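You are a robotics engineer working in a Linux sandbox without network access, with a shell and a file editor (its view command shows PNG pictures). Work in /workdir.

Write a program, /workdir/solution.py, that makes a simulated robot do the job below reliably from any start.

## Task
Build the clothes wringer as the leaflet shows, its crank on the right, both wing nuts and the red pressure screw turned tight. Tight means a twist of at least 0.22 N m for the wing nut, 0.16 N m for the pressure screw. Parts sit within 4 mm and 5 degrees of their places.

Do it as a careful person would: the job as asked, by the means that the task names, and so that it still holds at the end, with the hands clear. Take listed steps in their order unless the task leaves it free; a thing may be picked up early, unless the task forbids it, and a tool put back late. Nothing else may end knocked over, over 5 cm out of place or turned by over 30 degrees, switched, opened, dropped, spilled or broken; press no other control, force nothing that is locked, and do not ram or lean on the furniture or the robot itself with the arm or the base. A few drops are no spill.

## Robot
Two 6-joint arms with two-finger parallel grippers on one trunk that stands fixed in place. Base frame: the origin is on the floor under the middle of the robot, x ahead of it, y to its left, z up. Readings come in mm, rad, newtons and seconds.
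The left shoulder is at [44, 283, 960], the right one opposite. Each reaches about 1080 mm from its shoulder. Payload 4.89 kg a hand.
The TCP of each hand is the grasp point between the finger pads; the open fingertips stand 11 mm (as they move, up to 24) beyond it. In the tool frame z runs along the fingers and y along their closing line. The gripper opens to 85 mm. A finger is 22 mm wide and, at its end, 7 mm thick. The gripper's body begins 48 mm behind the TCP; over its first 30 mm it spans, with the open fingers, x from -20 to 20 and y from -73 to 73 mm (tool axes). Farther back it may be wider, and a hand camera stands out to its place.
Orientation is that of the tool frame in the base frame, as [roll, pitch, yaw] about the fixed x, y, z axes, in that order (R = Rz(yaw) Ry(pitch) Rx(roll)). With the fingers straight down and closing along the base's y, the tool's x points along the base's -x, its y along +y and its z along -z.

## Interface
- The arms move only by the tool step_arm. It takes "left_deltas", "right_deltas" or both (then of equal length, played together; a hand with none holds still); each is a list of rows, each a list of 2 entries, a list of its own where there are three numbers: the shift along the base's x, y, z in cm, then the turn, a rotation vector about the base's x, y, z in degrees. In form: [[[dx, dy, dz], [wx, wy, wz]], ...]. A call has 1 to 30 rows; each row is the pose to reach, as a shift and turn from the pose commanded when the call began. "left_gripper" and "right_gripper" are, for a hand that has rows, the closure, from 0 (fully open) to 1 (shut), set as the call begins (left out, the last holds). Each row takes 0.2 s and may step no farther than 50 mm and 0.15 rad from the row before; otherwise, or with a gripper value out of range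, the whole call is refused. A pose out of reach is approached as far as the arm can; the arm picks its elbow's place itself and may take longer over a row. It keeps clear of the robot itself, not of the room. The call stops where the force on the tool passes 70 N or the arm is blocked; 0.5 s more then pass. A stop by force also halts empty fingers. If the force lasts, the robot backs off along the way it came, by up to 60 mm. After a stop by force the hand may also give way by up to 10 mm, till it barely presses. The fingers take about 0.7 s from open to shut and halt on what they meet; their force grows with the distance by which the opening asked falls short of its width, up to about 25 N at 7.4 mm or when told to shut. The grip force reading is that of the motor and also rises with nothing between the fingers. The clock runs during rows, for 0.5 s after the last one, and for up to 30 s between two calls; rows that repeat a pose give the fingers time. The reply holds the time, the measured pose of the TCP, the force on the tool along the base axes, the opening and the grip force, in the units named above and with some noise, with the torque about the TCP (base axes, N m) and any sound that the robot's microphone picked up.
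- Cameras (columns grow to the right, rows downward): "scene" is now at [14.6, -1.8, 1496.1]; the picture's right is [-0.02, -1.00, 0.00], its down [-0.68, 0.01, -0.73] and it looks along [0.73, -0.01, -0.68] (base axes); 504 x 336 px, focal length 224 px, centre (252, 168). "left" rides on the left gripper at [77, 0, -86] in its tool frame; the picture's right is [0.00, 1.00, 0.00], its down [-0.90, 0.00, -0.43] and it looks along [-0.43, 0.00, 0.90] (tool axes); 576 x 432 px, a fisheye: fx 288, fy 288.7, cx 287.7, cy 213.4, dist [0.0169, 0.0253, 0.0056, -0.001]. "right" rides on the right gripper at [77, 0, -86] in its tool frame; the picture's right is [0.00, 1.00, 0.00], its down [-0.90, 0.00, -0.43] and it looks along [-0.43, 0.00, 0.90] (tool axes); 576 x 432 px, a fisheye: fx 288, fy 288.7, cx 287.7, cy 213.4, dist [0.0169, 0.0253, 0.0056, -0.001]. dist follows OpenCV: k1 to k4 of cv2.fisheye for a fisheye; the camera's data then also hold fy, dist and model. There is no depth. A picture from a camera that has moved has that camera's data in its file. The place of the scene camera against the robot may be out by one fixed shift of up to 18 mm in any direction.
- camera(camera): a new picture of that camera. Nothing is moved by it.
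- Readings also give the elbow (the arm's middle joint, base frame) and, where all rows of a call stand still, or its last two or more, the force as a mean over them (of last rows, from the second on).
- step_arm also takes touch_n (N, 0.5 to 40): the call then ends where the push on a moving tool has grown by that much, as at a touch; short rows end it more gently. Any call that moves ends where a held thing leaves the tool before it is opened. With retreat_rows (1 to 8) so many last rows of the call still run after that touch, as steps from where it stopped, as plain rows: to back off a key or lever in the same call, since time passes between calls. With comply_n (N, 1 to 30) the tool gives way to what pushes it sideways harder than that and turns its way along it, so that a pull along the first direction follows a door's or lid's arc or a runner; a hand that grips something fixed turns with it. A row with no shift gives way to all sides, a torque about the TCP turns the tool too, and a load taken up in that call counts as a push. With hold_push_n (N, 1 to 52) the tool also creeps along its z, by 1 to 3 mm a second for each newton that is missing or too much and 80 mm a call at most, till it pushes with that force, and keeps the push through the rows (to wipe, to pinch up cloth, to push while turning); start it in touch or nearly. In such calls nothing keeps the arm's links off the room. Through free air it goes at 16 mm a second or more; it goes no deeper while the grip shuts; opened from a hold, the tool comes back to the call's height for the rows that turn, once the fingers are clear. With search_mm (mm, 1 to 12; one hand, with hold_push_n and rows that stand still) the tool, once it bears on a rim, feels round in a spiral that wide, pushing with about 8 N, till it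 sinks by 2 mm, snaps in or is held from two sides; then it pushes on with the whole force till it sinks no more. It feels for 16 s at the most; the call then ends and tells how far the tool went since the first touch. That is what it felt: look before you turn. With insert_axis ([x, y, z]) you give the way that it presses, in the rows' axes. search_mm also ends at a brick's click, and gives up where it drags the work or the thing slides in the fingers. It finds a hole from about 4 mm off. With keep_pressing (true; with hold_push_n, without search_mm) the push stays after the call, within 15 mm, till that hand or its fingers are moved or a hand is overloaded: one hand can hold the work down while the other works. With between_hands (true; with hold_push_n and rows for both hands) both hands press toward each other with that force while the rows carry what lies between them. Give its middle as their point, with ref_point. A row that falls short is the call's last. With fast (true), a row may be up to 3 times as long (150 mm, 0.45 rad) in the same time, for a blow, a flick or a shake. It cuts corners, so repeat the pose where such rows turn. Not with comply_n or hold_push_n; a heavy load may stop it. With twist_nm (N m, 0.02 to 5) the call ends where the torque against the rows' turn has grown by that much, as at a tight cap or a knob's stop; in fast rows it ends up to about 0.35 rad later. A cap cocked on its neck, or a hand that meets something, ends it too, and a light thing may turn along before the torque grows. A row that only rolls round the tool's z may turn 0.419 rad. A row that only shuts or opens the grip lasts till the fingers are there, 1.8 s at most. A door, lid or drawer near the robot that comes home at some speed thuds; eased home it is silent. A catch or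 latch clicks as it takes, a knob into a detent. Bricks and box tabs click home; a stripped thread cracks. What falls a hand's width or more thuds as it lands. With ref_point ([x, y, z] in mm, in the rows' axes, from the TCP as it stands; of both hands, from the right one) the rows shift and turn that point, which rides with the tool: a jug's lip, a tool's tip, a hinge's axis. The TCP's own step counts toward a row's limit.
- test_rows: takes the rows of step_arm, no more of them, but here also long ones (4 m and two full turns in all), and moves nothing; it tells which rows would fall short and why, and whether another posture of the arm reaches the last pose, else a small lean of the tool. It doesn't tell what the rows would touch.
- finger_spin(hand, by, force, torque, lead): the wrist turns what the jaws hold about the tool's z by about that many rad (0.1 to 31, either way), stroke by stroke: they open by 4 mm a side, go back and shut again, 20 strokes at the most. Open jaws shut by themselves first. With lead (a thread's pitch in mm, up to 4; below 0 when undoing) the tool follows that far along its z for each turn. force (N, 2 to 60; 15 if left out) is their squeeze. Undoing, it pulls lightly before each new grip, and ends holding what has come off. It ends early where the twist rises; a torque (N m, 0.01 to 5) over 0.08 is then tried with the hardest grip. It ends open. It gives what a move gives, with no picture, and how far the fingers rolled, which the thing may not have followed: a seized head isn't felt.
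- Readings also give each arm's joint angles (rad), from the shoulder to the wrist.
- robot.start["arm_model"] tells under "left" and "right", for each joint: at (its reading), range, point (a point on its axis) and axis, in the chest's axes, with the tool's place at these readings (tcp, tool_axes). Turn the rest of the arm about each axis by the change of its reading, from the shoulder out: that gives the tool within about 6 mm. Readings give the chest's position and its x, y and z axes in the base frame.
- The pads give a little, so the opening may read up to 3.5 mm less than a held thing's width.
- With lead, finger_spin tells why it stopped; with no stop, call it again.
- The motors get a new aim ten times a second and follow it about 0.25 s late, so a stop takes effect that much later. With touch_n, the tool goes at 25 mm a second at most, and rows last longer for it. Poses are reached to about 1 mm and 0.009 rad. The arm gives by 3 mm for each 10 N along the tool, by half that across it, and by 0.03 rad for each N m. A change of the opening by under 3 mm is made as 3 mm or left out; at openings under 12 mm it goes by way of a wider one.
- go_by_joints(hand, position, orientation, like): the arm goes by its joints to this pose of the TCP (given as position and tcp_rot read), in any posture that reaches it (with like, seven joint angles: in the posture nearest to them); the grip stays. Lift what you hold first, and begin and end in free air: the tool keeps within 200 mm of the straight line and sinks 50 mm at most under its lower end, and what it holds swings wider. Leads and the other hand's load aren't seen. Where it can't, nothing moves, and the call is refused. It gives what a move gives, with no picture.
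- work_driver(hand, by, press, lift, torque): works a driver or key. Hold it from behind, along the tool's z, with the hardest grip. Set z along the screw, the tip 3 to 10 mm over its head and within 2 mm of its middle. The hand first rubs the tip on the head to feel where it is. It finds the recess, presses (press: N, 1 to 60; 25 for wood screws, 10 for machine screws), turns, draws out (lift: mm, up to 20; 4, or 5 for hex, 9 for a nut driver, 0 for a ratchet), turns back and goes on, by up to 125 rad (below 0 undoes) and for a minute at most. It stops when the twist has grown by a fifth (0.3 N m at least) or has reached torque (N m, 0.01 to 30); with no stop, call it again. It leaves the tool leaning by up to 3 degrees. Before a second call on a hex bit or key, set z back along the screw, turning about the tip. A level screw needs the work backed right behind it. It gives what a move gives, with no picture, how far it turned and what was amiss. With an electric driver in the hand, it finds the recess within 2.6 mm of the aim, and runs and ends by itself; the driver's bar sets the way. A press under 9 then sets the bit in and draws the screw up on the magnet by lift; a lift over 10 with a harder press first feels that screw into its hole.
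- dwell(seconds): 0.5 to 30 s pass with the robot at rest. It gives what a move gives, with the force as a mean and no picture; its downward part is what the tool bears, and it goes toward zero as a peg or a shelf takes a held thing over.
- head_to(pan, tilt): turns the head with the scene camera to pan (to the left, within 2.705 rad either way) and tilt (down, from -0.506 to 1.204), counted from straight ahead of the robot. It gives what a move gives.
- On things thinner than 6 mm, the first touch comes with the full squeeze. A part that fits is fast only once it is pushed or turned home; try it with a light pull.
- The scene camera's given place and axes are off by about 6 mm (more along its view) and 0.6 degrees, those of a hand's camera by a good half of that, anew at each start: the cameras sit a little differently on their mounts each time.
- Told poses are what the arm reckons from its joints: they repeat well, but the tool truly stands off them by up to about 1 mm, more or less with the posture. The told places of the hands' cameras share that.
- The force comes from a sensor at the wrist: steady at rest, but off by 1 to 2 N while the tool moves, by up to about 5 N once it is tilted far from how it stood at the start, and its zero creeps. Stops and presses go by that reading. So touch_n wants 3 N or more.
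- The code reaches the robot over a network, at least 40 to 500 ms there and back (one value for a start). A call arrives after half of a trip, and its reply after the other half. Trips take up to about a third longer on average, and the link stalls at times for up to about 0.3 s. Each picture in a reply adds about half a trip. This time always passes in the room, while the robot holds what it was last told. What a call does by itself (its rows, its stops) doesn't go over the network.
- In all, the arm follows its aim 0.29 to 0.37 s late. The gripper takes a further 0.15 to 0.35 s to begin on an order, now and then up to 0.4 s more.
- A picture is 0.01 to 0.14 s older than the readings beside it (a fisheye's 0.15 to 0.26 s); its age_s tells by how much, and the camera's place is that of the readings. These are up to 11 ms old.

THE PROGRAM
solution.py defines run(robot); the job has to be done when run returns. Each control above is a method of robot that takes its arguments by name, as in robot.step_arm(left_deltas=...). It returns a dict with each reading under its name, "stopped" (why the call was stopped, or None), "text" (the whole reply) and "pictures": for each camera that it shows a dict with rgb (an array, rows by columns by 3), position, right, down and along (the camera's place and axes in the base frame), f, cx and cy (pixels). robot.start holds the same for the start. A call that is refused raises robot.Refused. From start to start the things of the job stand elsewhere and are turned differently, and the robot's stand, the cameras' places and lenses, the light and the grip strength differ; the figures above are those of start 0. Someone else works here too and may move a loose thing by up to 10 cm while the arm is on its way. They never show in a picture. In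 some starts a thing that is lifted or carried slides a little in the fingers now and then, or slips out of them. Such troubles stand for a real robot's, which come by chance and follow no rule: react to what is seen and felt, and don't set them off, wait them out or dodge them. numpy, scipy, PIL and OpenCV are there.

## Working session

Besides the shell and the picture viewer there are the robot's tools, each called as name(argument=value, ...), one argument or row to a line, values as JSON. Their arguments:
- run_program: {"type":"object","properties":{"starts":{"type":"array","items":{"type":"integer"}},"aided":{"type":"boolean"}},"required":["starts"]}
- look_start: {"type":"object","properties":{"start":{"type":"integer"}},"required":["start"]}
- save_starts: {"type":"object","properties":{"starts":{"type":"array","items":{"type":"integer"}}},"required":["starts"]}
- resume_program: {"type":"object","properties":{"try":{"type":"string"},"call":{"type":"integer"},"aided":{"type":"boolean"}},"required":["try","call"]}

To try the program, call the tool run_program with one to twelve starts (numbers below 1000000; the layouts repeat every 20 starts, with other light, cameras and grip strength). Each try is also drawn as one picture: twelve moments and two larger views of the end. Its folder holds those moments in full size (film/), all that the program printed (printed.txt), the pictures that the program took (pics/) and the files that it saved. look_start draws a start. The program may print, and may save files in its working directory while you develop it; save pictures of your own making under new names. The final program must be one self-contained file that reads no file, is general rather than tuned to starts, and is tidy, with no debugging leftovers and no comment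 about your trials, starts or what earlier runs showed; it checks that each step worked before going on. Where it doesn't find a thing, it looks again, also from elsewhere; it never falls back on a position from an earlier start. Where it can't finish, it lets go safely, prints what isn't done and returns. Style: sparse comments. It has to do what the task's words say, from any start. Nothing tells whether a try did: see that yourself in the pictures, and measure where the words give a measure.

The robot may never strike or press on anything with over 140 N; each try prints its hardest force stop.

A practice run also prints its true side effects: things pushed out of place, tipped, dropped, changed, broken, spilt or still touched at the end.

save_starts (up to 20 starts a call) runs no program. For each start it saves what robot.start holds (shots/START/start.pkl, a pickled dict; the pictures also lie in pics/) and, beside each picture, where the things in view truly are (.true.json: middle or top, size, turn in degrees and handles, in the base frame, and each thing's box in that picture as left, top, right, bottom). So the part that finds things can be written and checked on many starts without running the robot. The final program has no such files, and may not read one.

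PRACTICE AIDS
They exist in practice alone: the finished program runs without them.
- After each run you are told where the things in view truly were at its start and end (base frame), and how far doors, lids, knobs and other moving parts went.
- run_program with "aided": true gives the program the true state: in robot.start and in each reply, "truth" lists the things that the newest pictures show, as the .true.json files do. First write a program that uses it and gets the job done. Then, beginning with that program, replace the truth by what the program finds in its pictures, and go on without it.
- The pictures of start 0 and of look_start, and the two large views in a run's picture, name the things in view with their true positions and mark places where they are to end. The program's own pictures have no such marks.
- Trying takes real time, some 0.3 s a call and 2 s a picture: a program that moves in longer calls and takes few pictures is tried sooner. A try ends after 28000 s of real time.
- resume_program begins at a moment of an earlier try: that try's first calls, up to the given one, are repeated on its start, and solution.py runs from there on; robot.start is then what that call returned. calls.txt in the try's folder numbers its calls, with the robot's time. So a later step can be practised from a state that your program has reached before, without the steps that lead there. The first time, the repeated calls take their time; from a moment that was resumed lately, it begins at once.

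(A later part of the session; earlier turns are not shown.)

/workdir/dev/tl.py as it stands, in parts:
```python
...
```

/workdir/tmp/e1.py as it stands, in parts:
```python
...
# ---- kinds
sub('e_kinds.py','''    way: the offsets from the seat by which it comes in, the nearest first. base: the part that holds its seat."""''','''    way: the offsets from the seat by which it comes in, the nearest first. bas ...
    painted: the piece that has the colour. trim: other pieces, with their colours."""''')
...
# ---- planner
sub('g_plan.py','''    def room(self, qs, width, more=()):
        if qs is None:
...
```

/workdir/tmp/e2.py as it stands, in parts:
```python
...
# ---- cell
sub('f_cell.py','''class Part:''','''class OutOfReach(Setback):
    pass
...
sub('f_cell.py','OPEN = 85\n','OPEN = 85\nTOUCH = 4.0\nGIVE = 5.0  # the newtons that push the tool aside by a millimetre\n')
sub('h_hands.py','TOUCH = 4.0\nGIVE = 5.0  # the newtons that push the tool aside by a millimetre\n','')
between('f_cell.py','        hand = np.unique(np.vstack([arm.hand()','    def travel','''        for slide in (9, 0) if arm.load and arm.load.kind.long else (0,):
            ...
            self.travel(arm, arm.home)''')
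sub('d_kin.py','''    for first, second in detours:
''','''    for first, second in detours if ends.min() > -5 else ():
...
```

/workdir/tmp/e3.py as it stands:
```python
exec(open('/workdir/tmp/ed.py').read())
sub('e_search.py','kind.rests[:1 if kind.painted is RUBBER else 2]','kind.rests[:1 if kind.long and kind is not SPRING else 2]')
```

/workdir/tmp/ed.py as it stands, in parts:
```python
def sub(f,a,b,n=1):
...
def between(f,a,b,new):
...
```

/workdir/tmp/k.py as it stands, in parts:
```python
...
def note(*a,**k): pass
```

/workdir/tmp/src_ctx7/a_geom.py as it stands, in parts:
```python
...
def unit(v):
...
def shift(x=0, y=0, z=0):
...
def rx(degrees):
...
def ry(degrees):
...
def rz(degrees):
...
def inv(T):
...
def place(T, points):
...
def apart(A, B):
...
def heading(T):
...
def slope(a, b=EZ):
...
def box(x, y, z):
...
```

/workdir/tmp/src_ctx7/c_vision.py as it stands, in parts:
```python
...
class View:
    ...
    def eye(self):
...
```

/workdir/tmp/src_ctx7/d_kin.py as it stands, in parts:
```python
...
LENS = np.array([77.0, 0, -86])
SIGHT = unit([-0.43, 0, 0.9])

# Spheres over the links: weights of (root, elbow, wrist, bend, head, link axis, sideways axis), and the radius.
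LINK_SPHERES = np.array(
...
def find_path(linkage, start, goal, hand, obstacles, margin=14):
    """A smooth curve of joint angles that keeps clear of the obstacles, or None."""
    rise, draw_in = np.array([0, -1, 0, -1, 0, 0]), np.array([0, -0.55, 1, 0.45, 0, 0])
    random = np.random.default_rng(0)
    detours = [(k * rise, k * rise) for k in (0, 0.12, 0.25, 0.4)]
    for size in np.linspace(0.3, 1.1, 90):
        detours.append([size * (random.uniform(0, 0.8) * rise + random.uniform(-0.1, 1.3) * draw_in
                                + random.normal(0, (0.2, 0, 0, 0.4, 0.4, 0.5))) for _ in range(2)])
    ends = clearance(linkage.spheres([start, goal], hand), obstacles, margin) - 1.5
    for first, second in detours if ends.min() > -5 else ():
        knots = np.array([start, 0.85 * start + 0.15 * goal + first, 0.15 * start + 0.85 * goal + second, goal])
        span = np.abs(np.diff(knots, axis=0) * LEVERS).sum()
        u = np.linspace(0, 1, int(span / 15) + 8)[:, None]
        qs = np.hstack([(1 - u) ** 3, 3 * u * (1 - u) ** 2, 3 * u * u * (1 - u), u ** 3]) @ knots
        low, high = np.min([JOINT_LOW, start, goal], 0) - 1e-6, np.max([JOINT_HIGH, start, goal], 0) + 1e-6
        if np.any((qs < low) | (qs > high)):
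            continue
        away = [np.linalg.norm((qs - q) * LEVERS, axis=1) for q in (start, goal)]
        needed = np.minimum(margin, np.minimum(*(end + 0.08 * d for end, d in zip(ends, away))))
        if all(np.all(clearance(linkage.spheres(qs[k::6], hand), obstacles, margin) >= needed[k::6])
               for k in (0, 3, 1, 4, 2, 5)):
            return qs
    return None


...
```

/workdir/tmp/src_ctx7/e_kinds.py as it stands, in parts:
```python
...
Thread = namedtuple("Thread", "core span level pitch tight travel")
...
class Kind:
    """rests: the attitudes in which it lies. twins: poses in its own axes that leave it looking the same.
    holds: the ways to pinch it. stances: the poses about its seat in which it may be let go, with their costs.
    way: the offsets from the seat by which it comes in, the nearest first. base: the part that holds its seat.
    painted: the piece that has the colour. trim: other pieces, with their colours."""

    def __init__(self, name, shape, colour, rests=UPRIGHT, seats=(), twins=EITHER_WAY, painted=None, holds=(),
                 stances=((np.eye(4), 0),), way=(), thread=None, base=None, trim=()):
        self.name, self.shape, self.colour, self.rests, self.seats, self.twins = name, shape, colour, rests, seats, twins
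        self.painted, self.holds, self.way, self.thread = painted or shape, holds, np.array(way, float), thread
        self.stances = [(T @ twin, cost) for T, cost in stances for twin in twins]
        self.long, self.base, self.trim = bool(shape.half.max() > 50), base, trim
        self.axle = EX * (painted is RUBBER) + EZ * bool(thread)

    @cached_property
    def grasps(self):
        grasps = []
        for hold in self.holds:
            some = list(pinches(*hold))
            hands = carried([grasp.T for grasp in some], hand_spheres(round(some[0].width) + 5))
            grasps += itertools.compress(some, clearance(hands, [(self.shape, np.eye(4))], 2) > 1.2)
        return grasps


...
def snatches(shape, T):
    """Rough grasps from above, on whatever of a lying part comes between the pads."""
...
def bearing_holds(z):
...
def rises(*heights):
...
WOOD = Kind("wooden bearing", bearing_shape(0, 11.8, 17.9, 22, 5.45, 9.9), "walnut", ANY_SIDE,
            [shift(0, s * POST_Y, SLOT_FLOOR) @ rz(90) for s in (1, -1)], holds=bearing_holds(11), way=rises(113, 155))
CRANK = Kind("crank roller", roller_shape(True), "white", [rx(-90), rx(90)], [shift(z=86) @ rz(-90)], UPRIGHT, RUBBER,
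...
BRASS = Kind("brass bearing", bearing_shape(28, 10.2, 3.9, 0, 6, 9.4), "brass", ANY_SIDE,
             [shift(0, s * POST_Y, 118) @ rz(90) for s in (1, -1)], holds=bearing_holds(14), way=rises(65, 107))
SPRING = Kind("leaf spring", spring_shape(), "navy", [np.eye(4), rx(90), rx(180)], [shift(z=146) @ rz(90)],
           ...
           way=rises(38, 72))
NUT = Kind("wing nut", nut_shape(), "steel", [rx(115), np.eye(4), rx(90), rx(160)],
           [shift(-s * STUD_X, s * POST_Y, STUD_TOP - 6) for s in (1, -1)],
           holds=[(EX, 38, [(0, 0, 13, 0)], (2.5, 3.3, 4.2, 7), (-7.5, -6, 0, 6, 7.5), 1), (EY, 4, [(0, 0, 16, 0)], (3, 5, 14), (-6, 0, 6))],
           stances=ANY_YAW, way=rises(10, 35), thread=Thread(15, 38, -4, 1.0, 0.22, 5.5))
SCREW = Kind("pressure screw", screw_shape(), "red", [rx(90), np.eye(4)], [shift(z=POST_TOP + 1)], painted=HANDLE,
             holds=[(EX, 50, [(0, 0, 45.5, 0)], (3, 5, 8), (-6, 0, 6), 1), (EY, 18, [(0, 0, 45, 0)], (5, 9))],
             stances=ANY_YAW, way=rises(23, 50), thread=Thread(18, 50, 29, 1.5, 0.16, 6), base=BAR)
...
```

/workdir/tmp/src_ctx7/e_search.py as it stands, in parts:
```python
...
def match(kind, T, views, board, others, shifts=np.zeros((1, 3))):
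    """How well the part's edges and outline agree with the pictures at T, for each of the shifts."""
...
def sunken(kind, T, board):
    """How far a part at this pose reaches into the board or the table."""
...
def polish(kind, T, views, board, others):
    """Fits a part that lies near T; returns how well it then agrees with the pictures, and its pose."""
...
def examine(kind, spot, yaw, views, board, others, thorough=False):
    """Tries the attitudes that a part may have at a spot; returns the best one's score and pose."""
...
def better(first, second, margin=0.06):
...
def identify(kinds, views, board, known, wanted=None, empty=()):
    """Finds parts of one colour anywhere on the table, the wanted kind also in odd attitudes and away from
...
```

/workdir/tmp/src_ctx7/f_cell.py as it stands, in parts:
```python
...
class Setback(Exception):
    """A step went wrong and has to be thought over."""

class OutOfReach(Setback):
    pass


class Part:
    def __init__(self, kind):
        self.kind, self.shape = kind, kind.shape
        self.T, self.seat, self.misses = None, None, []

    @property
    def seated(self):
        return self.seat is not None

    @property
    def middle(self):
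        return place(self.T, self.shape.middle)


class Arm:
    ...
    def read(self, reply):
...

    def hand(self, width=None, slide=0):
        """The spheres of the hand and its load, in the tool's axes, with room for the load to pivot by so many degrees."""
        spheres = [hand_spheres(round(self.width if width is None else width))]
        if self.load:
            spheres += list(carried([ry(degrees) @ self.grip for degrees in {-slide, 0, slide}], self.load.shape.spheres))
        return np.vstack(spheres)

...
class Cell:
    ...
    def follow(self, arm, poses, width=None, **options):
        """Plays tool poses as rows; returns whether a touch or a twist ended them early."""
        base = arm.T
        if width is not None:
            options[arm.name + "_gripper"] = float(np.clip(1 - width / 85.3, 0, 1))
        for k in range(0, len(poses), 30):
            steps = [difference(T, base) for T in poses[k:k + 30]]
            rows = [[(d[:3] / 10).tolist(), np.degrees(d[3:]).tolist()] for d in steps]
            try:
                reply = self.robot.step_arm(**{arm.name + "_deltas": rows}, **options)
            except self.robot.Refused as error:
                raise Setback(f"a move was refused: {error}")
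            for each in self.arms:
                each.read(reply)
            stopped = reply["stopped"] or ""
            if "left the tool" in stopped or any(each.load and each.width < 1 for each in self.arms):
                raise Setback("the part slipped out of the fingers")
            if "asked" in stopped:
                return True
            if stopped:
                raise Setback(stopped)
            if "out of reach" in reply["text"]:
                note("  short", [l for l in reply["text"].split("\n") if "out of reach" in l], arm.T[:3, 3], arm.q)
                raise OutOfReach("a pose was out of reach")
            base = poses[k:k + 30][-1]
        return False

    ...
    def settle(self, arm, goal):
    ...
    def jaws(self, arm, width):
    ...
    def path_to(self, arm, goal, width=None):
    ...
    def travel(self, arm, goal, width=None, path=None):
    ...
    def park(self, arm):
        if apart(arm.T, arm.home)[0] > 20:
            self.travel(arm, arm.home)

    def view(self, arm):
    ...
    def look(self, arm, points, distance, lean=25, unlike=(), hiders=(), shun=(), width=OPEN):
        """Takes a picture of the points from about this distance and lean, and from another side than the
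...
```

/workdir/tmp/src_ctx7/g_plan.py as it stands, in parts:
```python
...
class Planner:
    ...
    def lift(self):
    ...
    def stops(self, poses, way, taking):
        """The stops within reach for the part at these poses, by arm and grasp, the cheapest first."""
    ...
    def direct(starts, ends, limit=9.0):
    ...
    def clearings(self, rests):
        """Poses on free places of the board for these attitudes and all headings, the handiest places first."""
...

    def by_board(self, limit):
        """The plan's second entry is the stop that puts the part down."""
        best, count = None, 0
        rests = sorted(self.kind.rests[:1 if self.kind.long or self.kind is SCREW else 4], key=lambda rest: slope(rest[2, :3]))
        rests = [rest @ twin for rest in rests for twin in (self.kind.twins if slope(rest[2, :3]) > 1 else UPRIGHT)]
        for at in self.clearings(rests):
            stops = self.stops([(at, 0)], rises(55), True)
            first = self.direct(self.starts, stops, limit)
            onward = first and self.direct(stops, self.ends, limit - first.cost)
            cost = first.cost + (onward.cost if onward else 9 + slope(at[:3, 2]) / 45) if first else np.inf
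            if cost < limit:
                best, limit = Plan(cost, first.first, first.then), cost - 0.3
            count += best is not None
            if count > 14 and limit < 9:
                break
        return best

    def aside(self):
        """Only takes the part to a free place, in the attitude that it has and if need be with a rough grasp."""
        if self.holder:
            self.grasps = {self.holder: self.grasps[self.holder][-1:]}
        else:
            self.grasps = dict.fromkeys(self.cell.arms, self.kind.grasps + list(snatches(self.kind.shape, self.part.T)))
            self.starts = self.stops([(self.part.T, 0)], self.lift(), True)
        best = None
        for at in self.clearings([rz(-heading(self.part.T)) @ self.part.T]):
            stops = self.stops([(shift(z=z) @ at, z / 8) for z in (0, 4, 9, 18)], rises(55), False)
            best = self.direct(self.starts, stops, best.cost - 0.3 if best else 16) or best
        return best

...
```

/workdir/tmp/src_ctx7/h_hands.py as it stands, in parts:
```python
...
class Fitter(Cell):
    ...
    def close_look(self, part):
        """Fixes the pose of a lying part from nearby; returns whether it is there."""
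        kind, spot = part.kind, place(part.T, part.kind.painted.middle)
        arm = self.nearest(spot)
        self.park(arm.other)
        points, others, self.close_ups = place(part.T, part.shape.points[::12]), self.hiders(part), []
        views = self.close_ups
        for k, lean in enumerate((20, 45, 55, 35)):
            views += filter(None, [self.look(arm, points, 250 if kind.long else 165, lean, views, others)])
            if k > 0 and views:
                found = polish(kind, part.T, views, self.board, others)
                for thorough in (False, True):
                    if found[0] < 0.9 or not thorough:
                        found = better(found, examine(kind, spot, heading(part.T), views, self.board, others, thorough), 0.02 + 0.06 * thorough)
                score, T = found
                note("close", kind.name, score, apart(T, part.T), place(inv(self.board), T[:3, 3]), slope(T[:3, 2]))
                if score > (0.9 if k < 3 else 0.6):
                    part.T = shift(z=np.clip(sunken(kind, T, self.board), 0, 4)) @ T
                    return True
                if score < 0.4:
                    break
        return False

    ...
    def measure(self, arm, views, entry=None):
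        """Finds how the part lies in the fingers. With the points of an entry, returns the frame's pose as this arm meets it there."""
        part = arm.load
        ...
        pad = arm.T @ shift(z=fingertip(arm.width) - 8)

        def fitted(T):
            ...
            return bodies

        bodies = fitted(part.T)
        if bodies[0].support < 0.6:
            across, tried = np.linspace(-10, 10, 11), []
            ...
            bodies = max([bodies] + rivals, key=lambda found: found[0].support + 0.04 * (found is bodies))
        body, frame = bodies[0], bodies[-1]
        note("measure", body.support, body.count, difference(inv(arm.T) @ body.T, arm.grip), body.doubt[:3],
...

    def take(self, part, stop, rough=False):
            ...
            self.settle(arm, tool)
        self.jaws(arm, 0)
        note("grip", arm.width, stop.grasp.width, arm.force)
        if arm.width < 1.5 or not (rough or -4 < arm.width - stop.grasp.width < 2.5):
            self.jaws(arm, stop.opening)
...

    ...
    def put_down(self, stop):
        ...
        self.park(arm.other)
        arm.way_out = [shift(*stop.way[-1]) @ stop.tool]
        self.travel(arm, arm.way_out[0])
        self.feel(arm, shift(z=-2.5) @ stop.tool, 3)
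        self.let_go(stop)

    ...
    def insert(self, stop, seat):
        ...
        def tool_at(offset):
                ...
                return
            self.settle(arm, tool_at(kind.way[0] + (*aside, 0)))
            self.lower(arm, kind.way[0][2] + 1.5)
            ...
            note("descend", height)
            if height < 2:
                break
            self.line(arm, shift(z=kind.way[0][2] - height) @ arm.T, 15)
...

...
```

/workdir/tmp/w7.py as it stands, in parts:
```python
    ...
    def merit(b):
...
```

```bash
cd /workdir && for s in 41 48; do a=$(grep -m1 swing runs/023_start$s/log.txt | cut -d' ' -f1); python3 dev/tl.py 023_start$s $a 3000 | grep -v "leg\|measure\|frame \|close\|plan\|pregrasp\|grip \|reply" | cut -c1-150 | head -75; done
```

```text
427 898s confirm 0.46 176.04 (1.6 2.5) (-1.3 1.2 -2.4 2.4 -0.7 -2.2) #53
427 898s swing 1.43 left 30.00 -322.50 90.00
432 913s wings 0.50 290.62 (0.0 0.6 -0.9 0.1 -0.7 60.2) #54 T432:(-15 110 216)/61.0 432:(-150 -49 6)
435 w37.4(1,-2,0)-2 t-0(1,-3,0)2
439 w14.8(-1,1,0)2 t45(2,0,0)12 t0(3,-3,1)15
444 w37.4(0,3,2)-2 t45(2,0,1)11 t0(-1,-2,1)11
449 w14.8(-1,0,0)5 t45(2,-1,0)13 t-0(-2,-3,0)19
454 w37.8(0,0,0)-2 t84(0,0,0)7 P3
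461 w37.8(0,0,0)2 t42(-2,-3,1)14 t0(1,0,0)13
466 w14.8(1,-1,0)2 t45(1,0,0)11 t-0(2,-3,1)16
471 w37.1(0,1,0)-2 t45(-3,4,2)16 t-0(3,1,3)16
476 w37.1(0,0,0)3 t45(-1,1,0)13 t-0(-1,0,3)16
481 w14.4(2,-1,0)2 t45(2,-1,0)15 t0(-2,-1,0)16
486 w37.1(0,2,0)2 t45(2,0,1)11 t0(1,-1,0)15
491 w14.4(2,-2,0)-4 t45(1,0,1)12 t0(-1,0,1)15
496 w37.1(0,0,0)-2 t45(2,0,0)13 t0(-2,0,0)18
501 w14.4(0,0,0)-1 t84(0,0,0)5 P2
508 w14.4(0,0,0)1 t42(-2,0,0)14 t1(2,0,0)12
513 w37.1(1,0,3)0 t45(-1,2,1)12 t-0(-2,1,0)16
518 w14.4(2,-2,0)-2 t45(2,1,3)13 t0(-1,1,1)18
523 w37.1(-1,2,0)2 t84(1,0,0)5 P3
530 w37.1(0,0,0)2 t42(1,-1,0)13 t-0(-2,1,2)12
535 w37.1(-2,3,0)-3 t45(1,2,3)8 t-0(-1,1,3)16
540 w37.1(1,-1,0)-1 t45(2,-1,0)8 t0(-1,-3,1)17
545 w14.4(2,-1,0)-1 t84(0,0,0)4 P3
552 w14.4(0,0,0)1 t42(-3,0,0)13 t0(0,-1,0)18
557 w37.4(0,0,0)5 t84(0,0,0)4 P2
564 w37.4(1,0,2)-0 t42(1,0,1)11 t-0(1,0,0)14
569 w14.4(2,-2,0)3 t45(-2,1,0)15 t0(-1,1,0)17
574 w37.1(4,-4,-1)1 t84(-4,1,0)2 P6
581 w36.7(0,0,0)4
594 1274s setback the part slipped out of the fingers T594:(-15 110 211)/12.0 594:(-150 -49 6)/84.0
594 1274s swing 1.43 left 30.00 -322.50 90.00
599 1292s wings 0.53 256.65 (0.4 0.5 -5.4 0.1 0.1 11.4) #55 T599:(-15 110 211)/12.0 599:(-150 -49 6)
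602 w14.8(0,1,2)-2 t32(1,0,1)9 t-0(1,-2,0)10
607 w37.8(0,0,0)-3 t45(2,0,0)13 t-0(-1,-2,2)21
612 w14.8(0,0,3)-0 t84(-4,1,1)8 P3
619 w14.8(0,0,0)2 t42(-3,-1,1)14 t0(2,-1,1)13
624 w37.8(0,0,0)3 t45(-2,1,2)16
634 w14.4(0,0,0)3
642 w14.4(-1,0,0)16 t74(0,0,0)34 P27
649 w14.4(0,0,0)19 t69(1,1,3)48 P35
656 w14.8(-1,2,0)25 t65(0,-1,0)49 P45
678 1442s wings 0.50 284.04 (-0.1 0.6 -6.9 -0.5 1.0 30.1) #56 T678:(-14 110 210)/31.0 678:(-150 -49 
678 1442s === step 10 wing nut
730 1561s descend -0.58
734 1564s confirm 0.54 152.31 (1.0 1.1) (0.8 0.5 -0.5 0.9 0.6 -0.3) #63
734 1564s swing 1.45 right 30.00 -292.50 90.00
739 1579s wings 0.49 284.08 (2.0 0.4 -2.1 0.6 -0.3 135.6) #64 T739:(-14 110 210)/31.0 739:(15 -110 2
742 w37.4(-1,2,0)-6 t34(-1,-1,-1)-1 t-0(-1,-1,1)3
747 w14.8(-5,-1,0)3 t45(-1,0,0)1 t-0(-1,-3,2)5
752 w37.4(0,0,0)-1 t45(-1,0,0)-1 t-0(-2,-3,0)5
757 w14.8(0,0,0)2 t45(-1,0,0)4 t-0(2,-2,-2)9
762 w37.4(0,1,0)-3 t45(-1,1,1)-1 t-0(-2,-2,-1)3
767 w14.8(-1,0,0)-1 t45(0,1,0)4 t0(3,-2,-1)8
772 w37.4(0,1,0)-2 t45(0,1,3)4 t0(-1,-1,0)3
777 w14.8(1,0,0)-2 t45(0,0,0)-1 t-0(2,0,-1)7
782 w37.4(0,0,1)-2 t45(0,0,1)4 t0(3,0,1)8
787 w14.8(2,0,0)-4 t45(0,-3,0)8 t-0(-1,0,-1)3
792 w37.8(0,0,0)1 t45(1,5,0)8 t0(-1,0,-1)10
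797 w14.8(0,2,0)-5 t45(-5,0,0)4 t0(4,1,0)7
802 w37.8(0,0,0)-3 t45(-1,-1,0)3 t0(5,0,0)14
807 w14.8(2,0,0)3 t45(-4,0,0)3 t0(-1,0,0)4
812 w37.8(-1,0,1)1 t45(0,0,0)3 t-0(-1,-1,0)14
817 w14.8(0,0,0)2 t45(-1,-1,0)5 t-0(3,0,-1)7
822 w37.1(0,0,0)3
835 1821s setback the part slipped out of the fingers T835:(-14 110 210)/31.0 835:(15 -110 213)/-154
835 1821s swing 1.45 right 30.00 -292.50 90.00
839 1833s wings 0.44 277.76 (1.5 0.2 -5.8 0.1 0.6 24.7) #65 T839:(-14 110 210)/31.0 839:(15 -110 213
842 w14.8(0,0,0)-1 t24(0,1,0)-3 t-0(0,-2,-1)-3
847 w37.8(-2,1,1)1 t45(-6,-2,0)8 t0(2,-2,0)19
852 w14.8(-2,1,0)1 t84(1,0,-1)9 P2
859 w14.8(0,0,0)2 t42(-1,0,0)-0 t0(1,-2,0)3
864 w37.8(-1,0,0)-2 t45(-2,0,0)-1 t-0(4,1,0)1

502 1021s confirm 0.45 289.65 (0.8 0.3) (-0.7 -0.0 -1.6 0.3 -0.2 0.1) #59
502 1021s swing 1.43 left 30.00 -322.50 90.00
507 1039s wings 0.47 289.44 (0.2 0.7 -0.9 0.4 -0.7 121.7) #60 T507:(-182 20 9)/0.0 507:(-14 111 215)
510 w38.0(1,-3,0)1 t42(0,1,1)1 t0(3,4,2)3
515 w14.8(0,0,0)1 t45(0,2,0)-0 t0(1,2,1)2
520 w37.6(0,-1,0)4 t45(1,2,4)3 t0(0,1,2)3
525 w14.8(1,-1,0)1 t45(-1,1,1)-2 t-0(0,1,2)1
530 w37.6(1,-1,0)1 t45(0,1,1)-3 t-0(0,-2,1)3
535 w14.8(-1,1,0)1 t45(-1,1,1)-2 t0(0,0,2)4
540 w38.0(1,-3,0)3 t45(0,0,1)3 t0(0,-2,2)5
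545 w14.8(-2,2,0)0 t45(0,2,3)-0 t0(3,1,2)-0
550 w38.0(1,-3,0)1 t45(-4,2,1)5 t-0(0,-2,2)5
555 w14.8(0,1,0)2 t45(0,1,1)-0 t-0(0,-2,1)6
560 w38.0(1,-1,0)-4 t45(0,1,1)1 t-0(1,-2,2)5
565 w14.8(0,0,0)-2 t45(-1,1,1)-1 t-0(3,-2,2)5
570 w38.0(4,-1,0)-0 t45(1,2,3)-2 t0(-4,-1,2)1
575 w14.8(-1,3,1)-2 t45(0,1,1)-5 t0(0,1,2)3
580 w38.0(1,-1,0)-3 t45(1,2,3)-1 t0(1,-1,2)-1
585 w14.8(-2,2,0)-4 t45(0,0,1)-2 t-0(0,-2,2)6
590 w38.0(1,-2,0)2 t45(0,1,1)-1 t0(0,-2,1)7
595 w14.8(-1,2,0)-1 t45(0,1,1)3 t-0(0,1,2)-0
600 w37.6(0,0,0)-1 t45(0,0,1)3 t-0(0,-1,2)1
605 w14.4(2,-1,0)0 t45(0,1,1)-1 t0(0,1,1)3
610 w37.2(0,0,0)-3
623 1341s setback the part slipped out of the fingers T623:(-182 20 9)/0.0 623:(-14 111 211)/155.0
623 1341s swing 1.43 left 30.00 -322.50 90.00
628 1361s wings 0.46 266.52 (-1.0 -0.1 -6.0 0.3 -0.2 154.3) #61 T628:(-182 20 9)/0.0 628:(-14 111 21
631 w14.8(0,-1,0)3 t-0(0,0,0)5
635 w38.0(0,0,0)-1 t45(1,1,4)-2 t-0(-3,-1,2)3
640 w14.8(-1,1,0)0 t45(-1,0,1)-4 t-0(0,-2,2)-1
645 w38.0(0,0,0)1 t45(0,1,1)1 t0(0,1,2)3
650 w14.8(0,0,0)3 t45(0,0,1)1 t0(0,1,2)7
655 w38.0(0,-1,0)-4
663 w38.0(1,-1,0)-7 t61(1,-2,1)35 P25
670 w38.0(-1,1,1)3 t55(-1,0,-1)32 P17
677 w38.0(-1,1,1)6 t49(2,-1,1)11 P9
684 w38.0(-1,1,0)-9
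692 w37.6(1,-1,0)-1
696 w37.6(1,-1,0)8 t84(1,0,0)27 P15
703 w37.6(0,0,0)-5 t78(-1,0,1)27 P18
710 w37.6(0,0,0)-2 t72(3,-1,0)29 P17
717 w38.0(1,-1,0)4 t66(0,0,0)21 P14
724 w38.0(-2,0,1)0 t60(1,-1,1)39 P14
731 w38.0(2,-1,0)8 t54(-2,1,1)26 P13
738 w38.0(0,-1,0)-14 t49(2,0,0)17 P18
745 w38.0(0,1,0)5 t42(1,0,0)16 P5
752 w37.6(0,0,0)-13 t-0(4,-2,1)-18
756 w37.2(0,-1,0)6
764 w36.5(-4,0,0)21 t79(0,0,1)34 P25
771 w36.5(-1,0,1)9 t73(3,-2,0)44 P29
778 w37.2(0,0,3)4 t67(0,1,0)35 P23
785 w37.6(0,0,0)6 t61(4,0,2)27 P15
792 w38.0(-3,0,0)-2 t54(-1,1,0)14 P10
799 w38.0(0,1,0)14 t49(1,-1,0)16 P11
806 w38.0(0,1,1)9 t42(3,0,0)19 P9
813 w38.0(0,0,0)-8
821 w37.6(1,0,0)-7 t-1(1,-1,3)-14
825 w37.2(2,-1,0)10
833 w36.1(-3,1,2)17 t78(0,0,0)32 P26
840 w36.5(0,0,0)9 t72(0,-1,1)46 P34
847 w36.5(1,-1,0)2 t68(1,0,0)40 P25
854 w37.2(0,1,0)0 t62(2,0,0)33 P24
861 w37.6(0,0,0)9 t56(0,0,0)25 P15
868 w38.0(0,0,0)-5 t50(0,0,0)14 P17
875 w38.0(0,0,0)-7 t44(0,-1,0)32 P19
882 w38.0(0,1,0)5 t38(4,-1,0)19 P12
889 w38.0(0,1,1)7 t32(2,0,0)10 P0
896 w37.6(0,1,0)-9 t-1(0,-2,0)-47
900 w30.4(0,-1,0)34
908 w27.4(1,3,1)48 t81(0,4,0)61 P54
930 1850s wings 0.50 261.69 (-0.3 -0.2 -7.8 -0.8 -0.6 67.8) #62 T930:(-14 111 209)/68.0
930 1850s === step 10 wing nut
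961 1913s descend -1.28
965 1916s confirm 0.55 277.10 (0.6 2.0) (-0.5 0.5 -0.9 -0.2 2.0 0.3) #67
```

```bash
cd /workdir/tmp && export OMP_NUM_THREADS=1 OPENBLAS_NUM_THREADS=1 && cat w3.py && time python3 w3.py 2>&1 | tail -40; cat ../dev/fake.py | head -60
```

```text
from t5 import *
import itertools
def cover(c,part):
    w=S.Wrench(c,part); ok=np.zeros((6,24),bool); obstacles=c.obstacles(part)
    for arm,(li,lean),flip in itertools.product(c.arms,enumerate((0,15,30,45,60,75)),(0,180)):
        beyond = 7 * np.sin(np.radians(lean)) - 5 * np.cos(np.radians(lean))
        hold = shift(beyond, 0, 6) @ ry(-lean) @ DOWN @ shift(-5, 0, 6 - fingertip(w.thread.core)) @ rz(flip)
        tools = np.array([w.centre @ rz(-7.5 * k) @ hold for k in range(48)]); qs = arm.linkage.joints(tools)
        costs = strain(qs) + 0 * arm.linkage.joints(shift(z=45) @ tools)[:, 0]; within = np.flatnonzero(np.isfinite(costs))
        if len(within):
            rooms = clearance(arm.linkage.spheres(qs[within], hand_spheres(w.wide)), obstacles + [arm.other.parked], 2); costs[within[rooms < 0.9]] = np.nan
        for first in range(48):
            run=(first+np.arange(7))%48
            if np.isfinite(costs[run]).all() and np.abs(np.diff(qs[run], axis=0)).max()<0.4: ok[li,first%24]=True
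    return ''.join(str(np.argmax(o)) if o.any() else '.' for o in ok.T)
for n in (1,4,5,7,8,10,11,19):
    c=build(n,fake.Fake); print(n,*[cover(c,c.parts[k]) for k in (9,10,11)])
1 1111222.......4332221111 333.........433222222223 222233.......33322223322
4 2222234.......3333332222 33...........33222222222 3333.........33222222233
5 33344.........4333333343 33............4322222222 4.............3332222233
7 1111112........211111111 222.3........43332233332 1222233........433322221
8 1112223........432221111 333..........43322222334 222233.........333333222
10 1111112........221111111 333..........43332233333 222223.........433322222
11 1111222.......4432211111 333.........433222222233 222233........3332333222
19 1122223.......3333222211 344.........432222222222 22233........33322222332
import pickle,sys,json,numpy as np
from scipy.spatial.transform import Rotation
sys.path[:0]=['/workdir']
import truth
class Fake:
    """kinematic stand-in for the robot: moves exactly, returns the start pictures"""
    class Refused(Exception): pass
    def __init__(s,n,K):
        s.start=pickle.load(open(f'/workdir/shots/{n}/start.pkl','rb')); s.r=dict(s.start); s.K=K; s.truth=truth.things(n); s.t=0
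        s.L={h:K.Linkage(k,np.array([60,420*k,960.])) for h,k in (('left',1),('right',-1))}
    def step_arm(s,**a):
        K=s.K; s.r=r=dict(s.r); r['stopped']=None; r['text']=''
        for h in ('left','right'):
            if h+'_deltas' in a:
                T0=K.pose(r[h+'_position'],Rotation.from_euler('xyz',r[h+'_tcp_rot']).as_matrix()); P=T0
                for d,w in a[h+'_deltas']:
                    T=K.nudged(T0,np.r_[np.array(d)*10,np.radians(w)]); mm,dg=K.apart(T,P); assert mm<=50 and np.radians(dg)<=0.15,(mm,dg); P=T
                    q=s.L[h].joints(T,0.2); assert q is not None,T
                r[h+'_position']=T[:3,3]; r[h+'_tcp_rot']=Rotation.from_matrix(T[:3,:3]).as_euler('xyz'); r[h+'_joint angles']=np.insert(q,2,0)
                if h+'_gripper' in a: r[h+'_gripper_width']=85.3*(1-a[h+'_gripper'])
                s.t+=0.2*len(a[h+'_deltas'])+0.8
        return r
    def camera(s,camera):
        r=dict(s.r); p=dict(s.start['pictures'][camera]); K=s.K
        T=lambda r:K.pose(r[camera+'_position'],Rotation.from_euler('xyz',r[camera+'_tcp_rot']).as_matrix())
        D=T(r)@K.inv(T(s.start)); p['position']=K.place(D,p['position'])
        for k in ('right','down','along'): p[k]=D[:3,:3]@p[k]
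        r['pictures']={camera:p}; r['truth']=s.truth; s.t+=0.3
        return r
real	0m3.871s
user	0m3.731s
sys	0m0.080s
```

```bash
cd /workdir && cat > tmp/e8.py <<'EOF'
exec(open('/workdir/tmp/ed.py').read())
# 1 paths
sub('d_kin.py','''SIGHT = unit([-0.43, 0, 0.9])
''','''SIGHT = unit([-0.43, 0, 0.9])
RANDOM = np.random.default_rng(0)
''')
sub('d_kin.py','''    random = np.random.default_rng(0)
''','')
sub('d_kin.py','''(random.uniform(0, 0.8) * rise + random.uniform(-0.1, 1.3) * draw_in
                                + random.normal(''','''(RANDOM.uniform(0, 0.8) * rise + RANDOM.uniform(-0.1, 1.3) * draw_in
                                + RANDOM.normal(''')
sub('d_kin.py','detours if ends.min() > -5 else ()','detours if ends[1] > -5 else ()')
# 2 parking
sub('f_cell.py','''        if apart(arm.T, arm.home)[0] > 20:
            self.travel(arm, arm.home)
''','''        if not arm.at_home:
            path = self.path_to(arm, arm.home)
            if path is None and not arm.other.at_home:
                self.travel(arm.other, arm.other.home)
            self.travel(arm, arm.home, path=path)
''')
sub('f_cell.py','''    def hand(self, width=None, slide=0):''','''    @property
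    def at_home(self):
        return apart(self.T, self.home)[0] < 20

    def hand(self, width=None, slide=0):''')
sub('f_cell.py','''class OutOfReach(Setback):
    pass
''','''class OutOfReach(Setback):
    pass


class Slip(Setback):
    pass
''')
sub('f_cell.py','raise Setback("the part slipped out of the fingers")','raise Slip("the part slipped out of the fingers")')
sub('f_cell.py','''        self.T, self.seat, self.misses = None, None, []
''','''        self.T, self.seat, self.misses = None, None, []
        self.stiff, self.pulls = False, 0
''')
# 3, 4
sub('h_hands.py','''        arm.way_out = [shift(*stop.way[-1]) @ stop.tool]
        self.travel(arm, arm.way_out[0])
''','''        self.travel(arm, shift(*stop.way[-1]) @ stop.tool)
        arm.way_out = [arm.T]
''')
sub('h_hands.py','''                self.jaws(arm, 0)
                if arm.width < 1.5:
''','''                with suppress(Slip):
                    self.jaws(arm, 0)
                if arm.width < 1.5:
''')
# 5 measure
between('h_hands.py','''        bodies = fitted(part.T)
        if bodies[0].support < 0.6:''','''        body, frame = bodies[0], bodies[-1]''','''        def merit(found):
            mm, degrees = apart(found[0].T @ inv(part.T) @ pad, pad)
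            return found[0].support + match(part.kind, found[0].T, views, self.board, others)[0] - mm / 50 - degrees / 200

        bodies = fitted(part.T)
        if bodies[0].support < 0.75:
            across, tried = np.linspace(-10, 10, 11), []
            shifts = box(across, [0], across) @ pad[:3, :3].T
            for degrees in np.arange(-30, 31, 2.5 if part.kind.long else 6):
                T = pad @ ry(degrees) @ inv(pad) @ part.T
                scores = match(part.kind, T, views, self.board, others, shifts) - 0.012 * np.linalg.norm(shifts, axis=1)
                tried.append((scores.max() - abs(degrees) / 500, shift(*shifts[scores.argmax()]) @ T))
            bodies = max([bodies] + [fitted(T) for _, T in sorted(tried, key=lambda t: -t[0])[:2]], key=merit)
''')
# 6 close look
between('h_hands.py','''        views = self.close_ups
''','''                    part.T = shift(z=np.clip(sunken(kind, T''','''        views, good = self.close_ups, 1.1 if kind.long else 0.9
        for k, lean in enumerate((20, 45, 55, 35)):
            views += filter(None, [self.look(arm, points, 250 if kind.long else 165, lean, views, others)])
            if k > 0 and views:
                found = polish(kind, part.T, views, self.board, others)
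                found = better(found, examine(kind, spot, heading(part.T), views, self.board, others), 0.02)
                if found[0] < good:
                    found = better(found, examine(kind, spot, heading(part.T), views, self.board, others, True), 0.08)
                if found[0] < good and kind.long:
                    found = better(found, identify([kind], views, self.board, self.bodies(part))[0], 0.15)
                score, T = found
                note("close", kind.name, score, apart(T, part.T), place(inv(self.board), T[:3, 3]), slope(T[:3, 2]))
                if score > (good if k < 3 else 0.6):
''')
# 7 rolled nut
sub('e_kinds.py','''    """rests: the attitudes in which it lies. twins: poses in its own axes that leave it looking the same.
''','''    """rests: the attitudes in which it lies; steady: in how many of them it may be put down.
    twins: poses in its own axes that leave it looking the same.
''')
sub('e_kinds.py','thread=None, base=None, trim=()):','thread=None, base=None, trim=(), steady=1):')
sub('e_kinds.py','self.long, self.base, self.trim = bool(shape.half.max() > 50), base, trim','self.long, self.base, self.trim, self.steady = bool(shape.half.max() > 50), base, trim, steady')
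sub('e_kinds.py','holds=bearing_holds(11), way=rises(113, 155))','holds=bearing_holds(11), way=rises(113, 155), steady=4)')
sub('e_kinds.py','holds=bearing_holds(14), way=rises(65, 107))','holds=bearing_holds(14), way=rises(65, 107), steady=4)')
sub('e_kinds.py','[rx(115), np.eye(4), rx(90), rx(160)],','[rx(115), np.eye(4), rx(160), rx(90), ry(17) @ rx(90), ry(-17) @ rx(90)],')
sub('e_kinds.py','thread=Thread(15, 38, -4, 1.0, 0.22, 5.5))','thread=Thread(15, 38, -4, 1.0, 0.22, 5.5), steady=3)')
sub('g_plan.py','self.kind.rests[:1 if self.kind.long or self.kind is SCREW else 4]','self.kind.rests[:self.kind.steady]')
sub('g_plan.py','''    def by_board(self, limit):
        """The plan's second entry is the stop that puts the part down."""''','''    def by_board(self, limit, drop=0):
        """The plan's second entry is the stop that puts the part down."""''')
sub('g_plan.py','''            first = self.direct(self.starts, stops, limit)
''','''            drops = self.stops([(at, 0), (shift(z=drop) @ at, 1)], rises(55), False) if drop else stops
            first = self.direct(self.starts, drops, limit)
''')
between('g_plan.py','''        """Only takes the part to a free place''','''        for at in self.clearings([rz(-heading''','''        """Only takes the part to a free place, if need be with a rough grasp and in the attitude that it has."""
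        best = None
        if self.holder:
            self.grasps = {self.holder: self.grasps[self.holder][-1:]}
        else:
            self.grasps = dict.fromkeys(self.cell.arms, self.kind.grasps + list(snatches(self.kind.shape, self.part.T)))
            self.starts = self.stops([(self.part.T, 0)], self.lift(), True)
            best = self.by_board(16, 3)
            if best:
                return best
''')
# 9 insert
sub('h_hands.py','self.settle(arm, tool_at(kind.way[0] + (*aside, 0)))','self.settle(arm, tool_at(kind.way[0] + np.multiply((*aside, 0), 2.3 if kind.long else 1.3)))')
sub('h_hands.py','            if height < 2:\n','            if height < (6 if kind is SCREW else 2):\n')
EOF
python3 tmp/e8.py && grep -n "descend" runs/02[0-3]*/log.txt | awk '$4>2' | cut -c1-80 | head -40; grep -h "shut" runs/023_start4[128]/log.txt | awk '{print int($4*2)/2}' | sort -n | uniq -c | tr '\n' ' '
```

```text
runs/020_start15/log.txt:12:644 1308s descend 19.13 (2.9 3.5 1.3) (0.0 0.1 -0.4)
runs/020_start15/log.txt:14:653 1322s descend 19.27 (3.0 3.7 0.8) (0.1 -0.0 -0.4
runs/021_start26/log.txt:54:142 320s descend 104.85
runs/021_start26/log.txt:64:158 351s descend 92.49
runs/021_start26/log.txt:72:169 368s descend 88.26
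runs/021_start26/log.txt:221:591 1451s descend 33.59
runs/021_start26/log.txt:226:602 1467s descend 33.73
runs/021_start26/log.txt:230:609 1477s descend 33.92
runs/021_start26/log.txt:234:616 1487s descend 33.72
runs/021_start26/log.txt:238:623 1496s descend 33.75
runs/021_start26/log.txt:242:630 1506s descend 33.83
runs/021_start30/log.txt:28:93 237s descend 101.53
runs/021_start30/log.txt:36:107 264s descend 97.13
runs/021_start32/log.txt:14:58 146s descend 5.03
runs/023_start41/log.txt:673:1305 2642s descend 3.52
runs/023_start41/log.txt:678:1316 2660s descend 4.33
runs/023_start41/log.txt:683:1325 2670s descend 21.54
runs/023_start41/log.txt:688:1334 2681s descend 20.07
runs/023_start41/log.txt:693:1343 2691s descend 20.40
runs/023_start41/log.txt:698:1352 2701s descend 21.99
runs/023_start41/log.txt:708:1374 2740s descend 2.97
runs/023_start42/log.txt:15:60 151s descend 4.78
runs/023_start46/log.txt:29:95 221s descend 95.73
runs/023_start48/log.txt:34:105 248s descend 96.08
runs/023_start48/log.txt:40:117 266s descend 97.54
runs/023_start48/log.txt:48:129 282s descend 97.34
runs/023_start48/log.txt:54:139 296s descend 96.00
runs/023_start48/log.txt:62:151 312s descend 92.81
runs/023_start48/log.txt:67:160 323s descend 104.18
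runs/023_start48/log.txt:891:1633 3341s descend 17.93
runs/023_start48/log.txt:896:1644 3357s descend 16.66
runs/023_start48/log.txt:901:1653 3369s descend 18.07
runs/023_start48/log.txt:906:1662 3379s descend 18.81
runs/023_start48/log.txt:911:1671 3390s descend 17.93
runs/023_start48/log.txt:916:1680 3401s descend 18.02
runs/023_start51/log.txt:150:364 830s descend 2.51
runs/023_start51/log.txt:734:1344 2990s descend 2.89
runs/023_start59/log.txt:97:255 603s descend 56.06
     30 14      76 14.5       1 15.5       2 16       1 17      29 17.5      12 18       1 21       1 27       1 30       1 36       8 36.5      50 37      61 37.5      40 38       8 49.5      21 50       2 50.5 
```

```bash
cd /workdir && for s in 41 42 48 51; do echo == $s; sed -n '/step 11/,/step 12/p' runs/023_start$s/log.txt | grep -E "descend|confirm|wings|setback|swing" | cut -c1-130; done; sed -n 28,66p runs/023_start48/log.txt | cut -c1-140
```

```text
== 41
1305 2642s descend 3.52
1316 2660s descend 4.33
1325 2670s descend 21.54
1334 2681s descend 20.07
1343 2691s descend 20.40
1352 2701s descend 21.99
1353 2703s setback the part does not go in T1353:(13 -11 227)/82.0
1374 2740s descend 2.97
1388 2764s descend -3.96
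1392 2769s confirm 0.35 199.95 (0.7 1.6) (0.3 -1.4 0.7 -1.5 -0.5 -2.2) #82
1392 2769s swing 1.55 left 45.00 -337.50 90.00
1397 2783s wings 0.54 222.51 (-0.8 -0.7 2.5 -0.6 0.3 103.1) #83 T1397:(11 -10 208)/97.0
1569 3183s wings 0.54 197.82 (-0.7 -0.4 -7.3 0.7 -1.0 106.5) #84 T1569:(12 -10 199)/98.0
== 42
1111 2486s descend 0.99
1115 2489s confirm 0.42 205.56 (0.2 1.7) (1.2 -0.6 -0.2 -0.5 -1.6 -2.9) #94
1115 2489s swing 0.79 left 0.00 -285.00 180.00
1120 2507s wings 0.46 206.08 (-0.4 0.2 1.8 0.3 -0.1 105.7) #95 T1120:(0 -1 208)/104.0
1257 2851s wings 0.51 195.95 (0.4 -0.8 -7.1 1.0 -0.1 109.1) #96 T1257:(0 -1 199)/107.0
== 48
1358 2685s setback the fingers met something T1358:(-213 -96 8)/158.0
1413 2800s descend 0.88
1417 2803s confirm 0.41 93.95 (1.3 2.2) (2.7 0.3 0.6 0.5 -2.1 0.0) #78
1417 2803s swing 1.53 left 45.00 -330.00 90.00
1422 2818s wings 0.57 221.09 (-0.7 -0.2 1.8 -0.5 0.7 100.9) #79 T1422:(-1 -0 207)/102.0
1574 3209s wings 0.58 196.71 (-0.3 -0.2 -8.0 1.1 -0.4 112.6) #80 T1574:(-1 -0 198)/110.0
== 51
1120 2419s descend 0.77
1124 2424s confirm 0.37 203.12 (0.3 3.0) (-0.3 -2.1 -0.5 -3.0 0.1 -0.8) #64
1124 2424s swing 1.53 left 45.00 -330.00 90.00
1129 2443s wings 0.54 194.54 (-0.3 -0.1 1.9 1.4 -0.3 122.4) #65 T1129:(1 -1 208)/120.0
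1283 2860s wings 0.53 194.58 (-0.2 -0.6 -7.3 0.9 -0.3 121.3) #66 T1283:(1 -1 199)/120.0
100 240s   leg True (-0.2 0.8 105.0) (-1.5 -0.5 -0.3)
101 242s   leg True (-0.5 0.8 104.1) (0.0 0.1 -0.5)
102 243s   leg True (-0.5 0.8 104.1) (-0.3 -0.2 -0.1)
103 245s   leg True (-0.3 0.6 98.7) (0.5 0.2 0.4)
104 246s   leg True (-0.3 0.7 98.5) (0.1 0.2 0.5)
105 248s   leg True (-0.2 0.8 98.5) (0.9 -0.3 0.3)
105 248s descend 96.08
110 254s measure 0.55 334.41 (0.1 -0.1 -0.6 -0.2 0.1 -0.3) (0.5 0.2 0.2) 0.59 253.77 (0.8 -0.3 -0.2 -0.0 -0.0 -0.0) #10
114 261s   leg True (0.0 0.2 106.6) (0.1 0.4 -0.1)
115 263s   leg True (-0.5 0.0 100.3) (-3.0 0.4 -1.1)
116 264s   leg True (-0.7 0.0 100.0) (0.6 -0.4 0.7)
117 266s   leg True (-0.7 0.0 99.8) (0.3 -0.2 1.2)
117 266s descend 97.54
120 267s measure 0.56 278.36 (0.2 0.2 -0.2 -0.3 0.2 -0.0) (0.5 0.2 0.2) 0.59 154.97 (0.6 -0.0 -0.1 -0.0 0.0 -0.1) #11
124 274s   leg True (-0.4 0.6 106.9) (-0.2 0.4 0.3)
125 276s   leg True (-0.6 0.5 106.7) (-0.3 0.5 0.1)
126 277s   leg True (-0.6 1.3 105.9) (-2.6 1.8 -0.8)
127 279s   leg True (-1.3 0.8 99.2) (0.5 0.1 -1.5)
128 281s   leg True (-1.3 0.8 99.2) (0.1 -0.2 0.2)
129 282s   leg True (-1.2 0.8 99.2) (0.2 -0.3 0.5)
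129 282s descend 97.34
132 284s measure 0.58 282.71 (0.0 -0.1 -0.1 0.0 0.2 0.1) (0.5 0.2 0.2) 0.58 156.56 (1.3 0.0 -0.0 -0.0 0.0 -0.1) #12
136 291s   leg True (0.0 0.0 104.3) (0.2 0.1 -0.3)
137 292s   leg True (0.0 -0.2 98.3) (1.0 0.3 -0.3)
138 294s   leg True (-0.1 -0.1 98.0) (0.6 0.0 0.8)
139 296s   leg True (0.0 0.0 97.8) (0.4 -0.1 0.6)
139 296s descend 96.00
142 297s measure 0.63 279.34 (0.1 0.2 0.0 -0.1 -0.2 0.0) (0.5 0.2 0.2) 0.60 156.58 (1.3 0.2 -0.1 -0.0 0.0 -0.1) #13
146 304s   leg True (-0.1 -0.6 104.7) (-0.5 -0.8 -0.1)
147 306s   leg True (-0.3 -0.5 96.0) (0.4 -0.9 0.3)
148 307s   leg True (-0.3 -0.5 95.8) (0.6 -0.5 0.7)
149 309s   leg True (0.0 -0.6 94.8) (0.1 -1.0 -0.5)
150 310s   leg True (0.0 -0.6 94.5) (0.7 -0.8 0.0)
151 312s   leg True (-0.1 -0.5 94.5) (0.8 -0.4 0.1)
151 312s descend 92.81
154 313s measure 0.61 297.32 (0.1 -0.3 -0.1 0.4 0.0 0.3) (0.5 0.2 0.2) 0.59 156.32 (1.5 0.2 -0.1 -0.0 0.0 -0.1) #14
158 320s   leg True (-0.1 0.6 106.3) (0.6 0.6 0.0)
159 321s   leg True (0.3 0.6 106.5) (0.7 0.7 0.0)
160 323s   leg True (0.2 0.6 106.3) (-0.5 3.5 -0.3)
```

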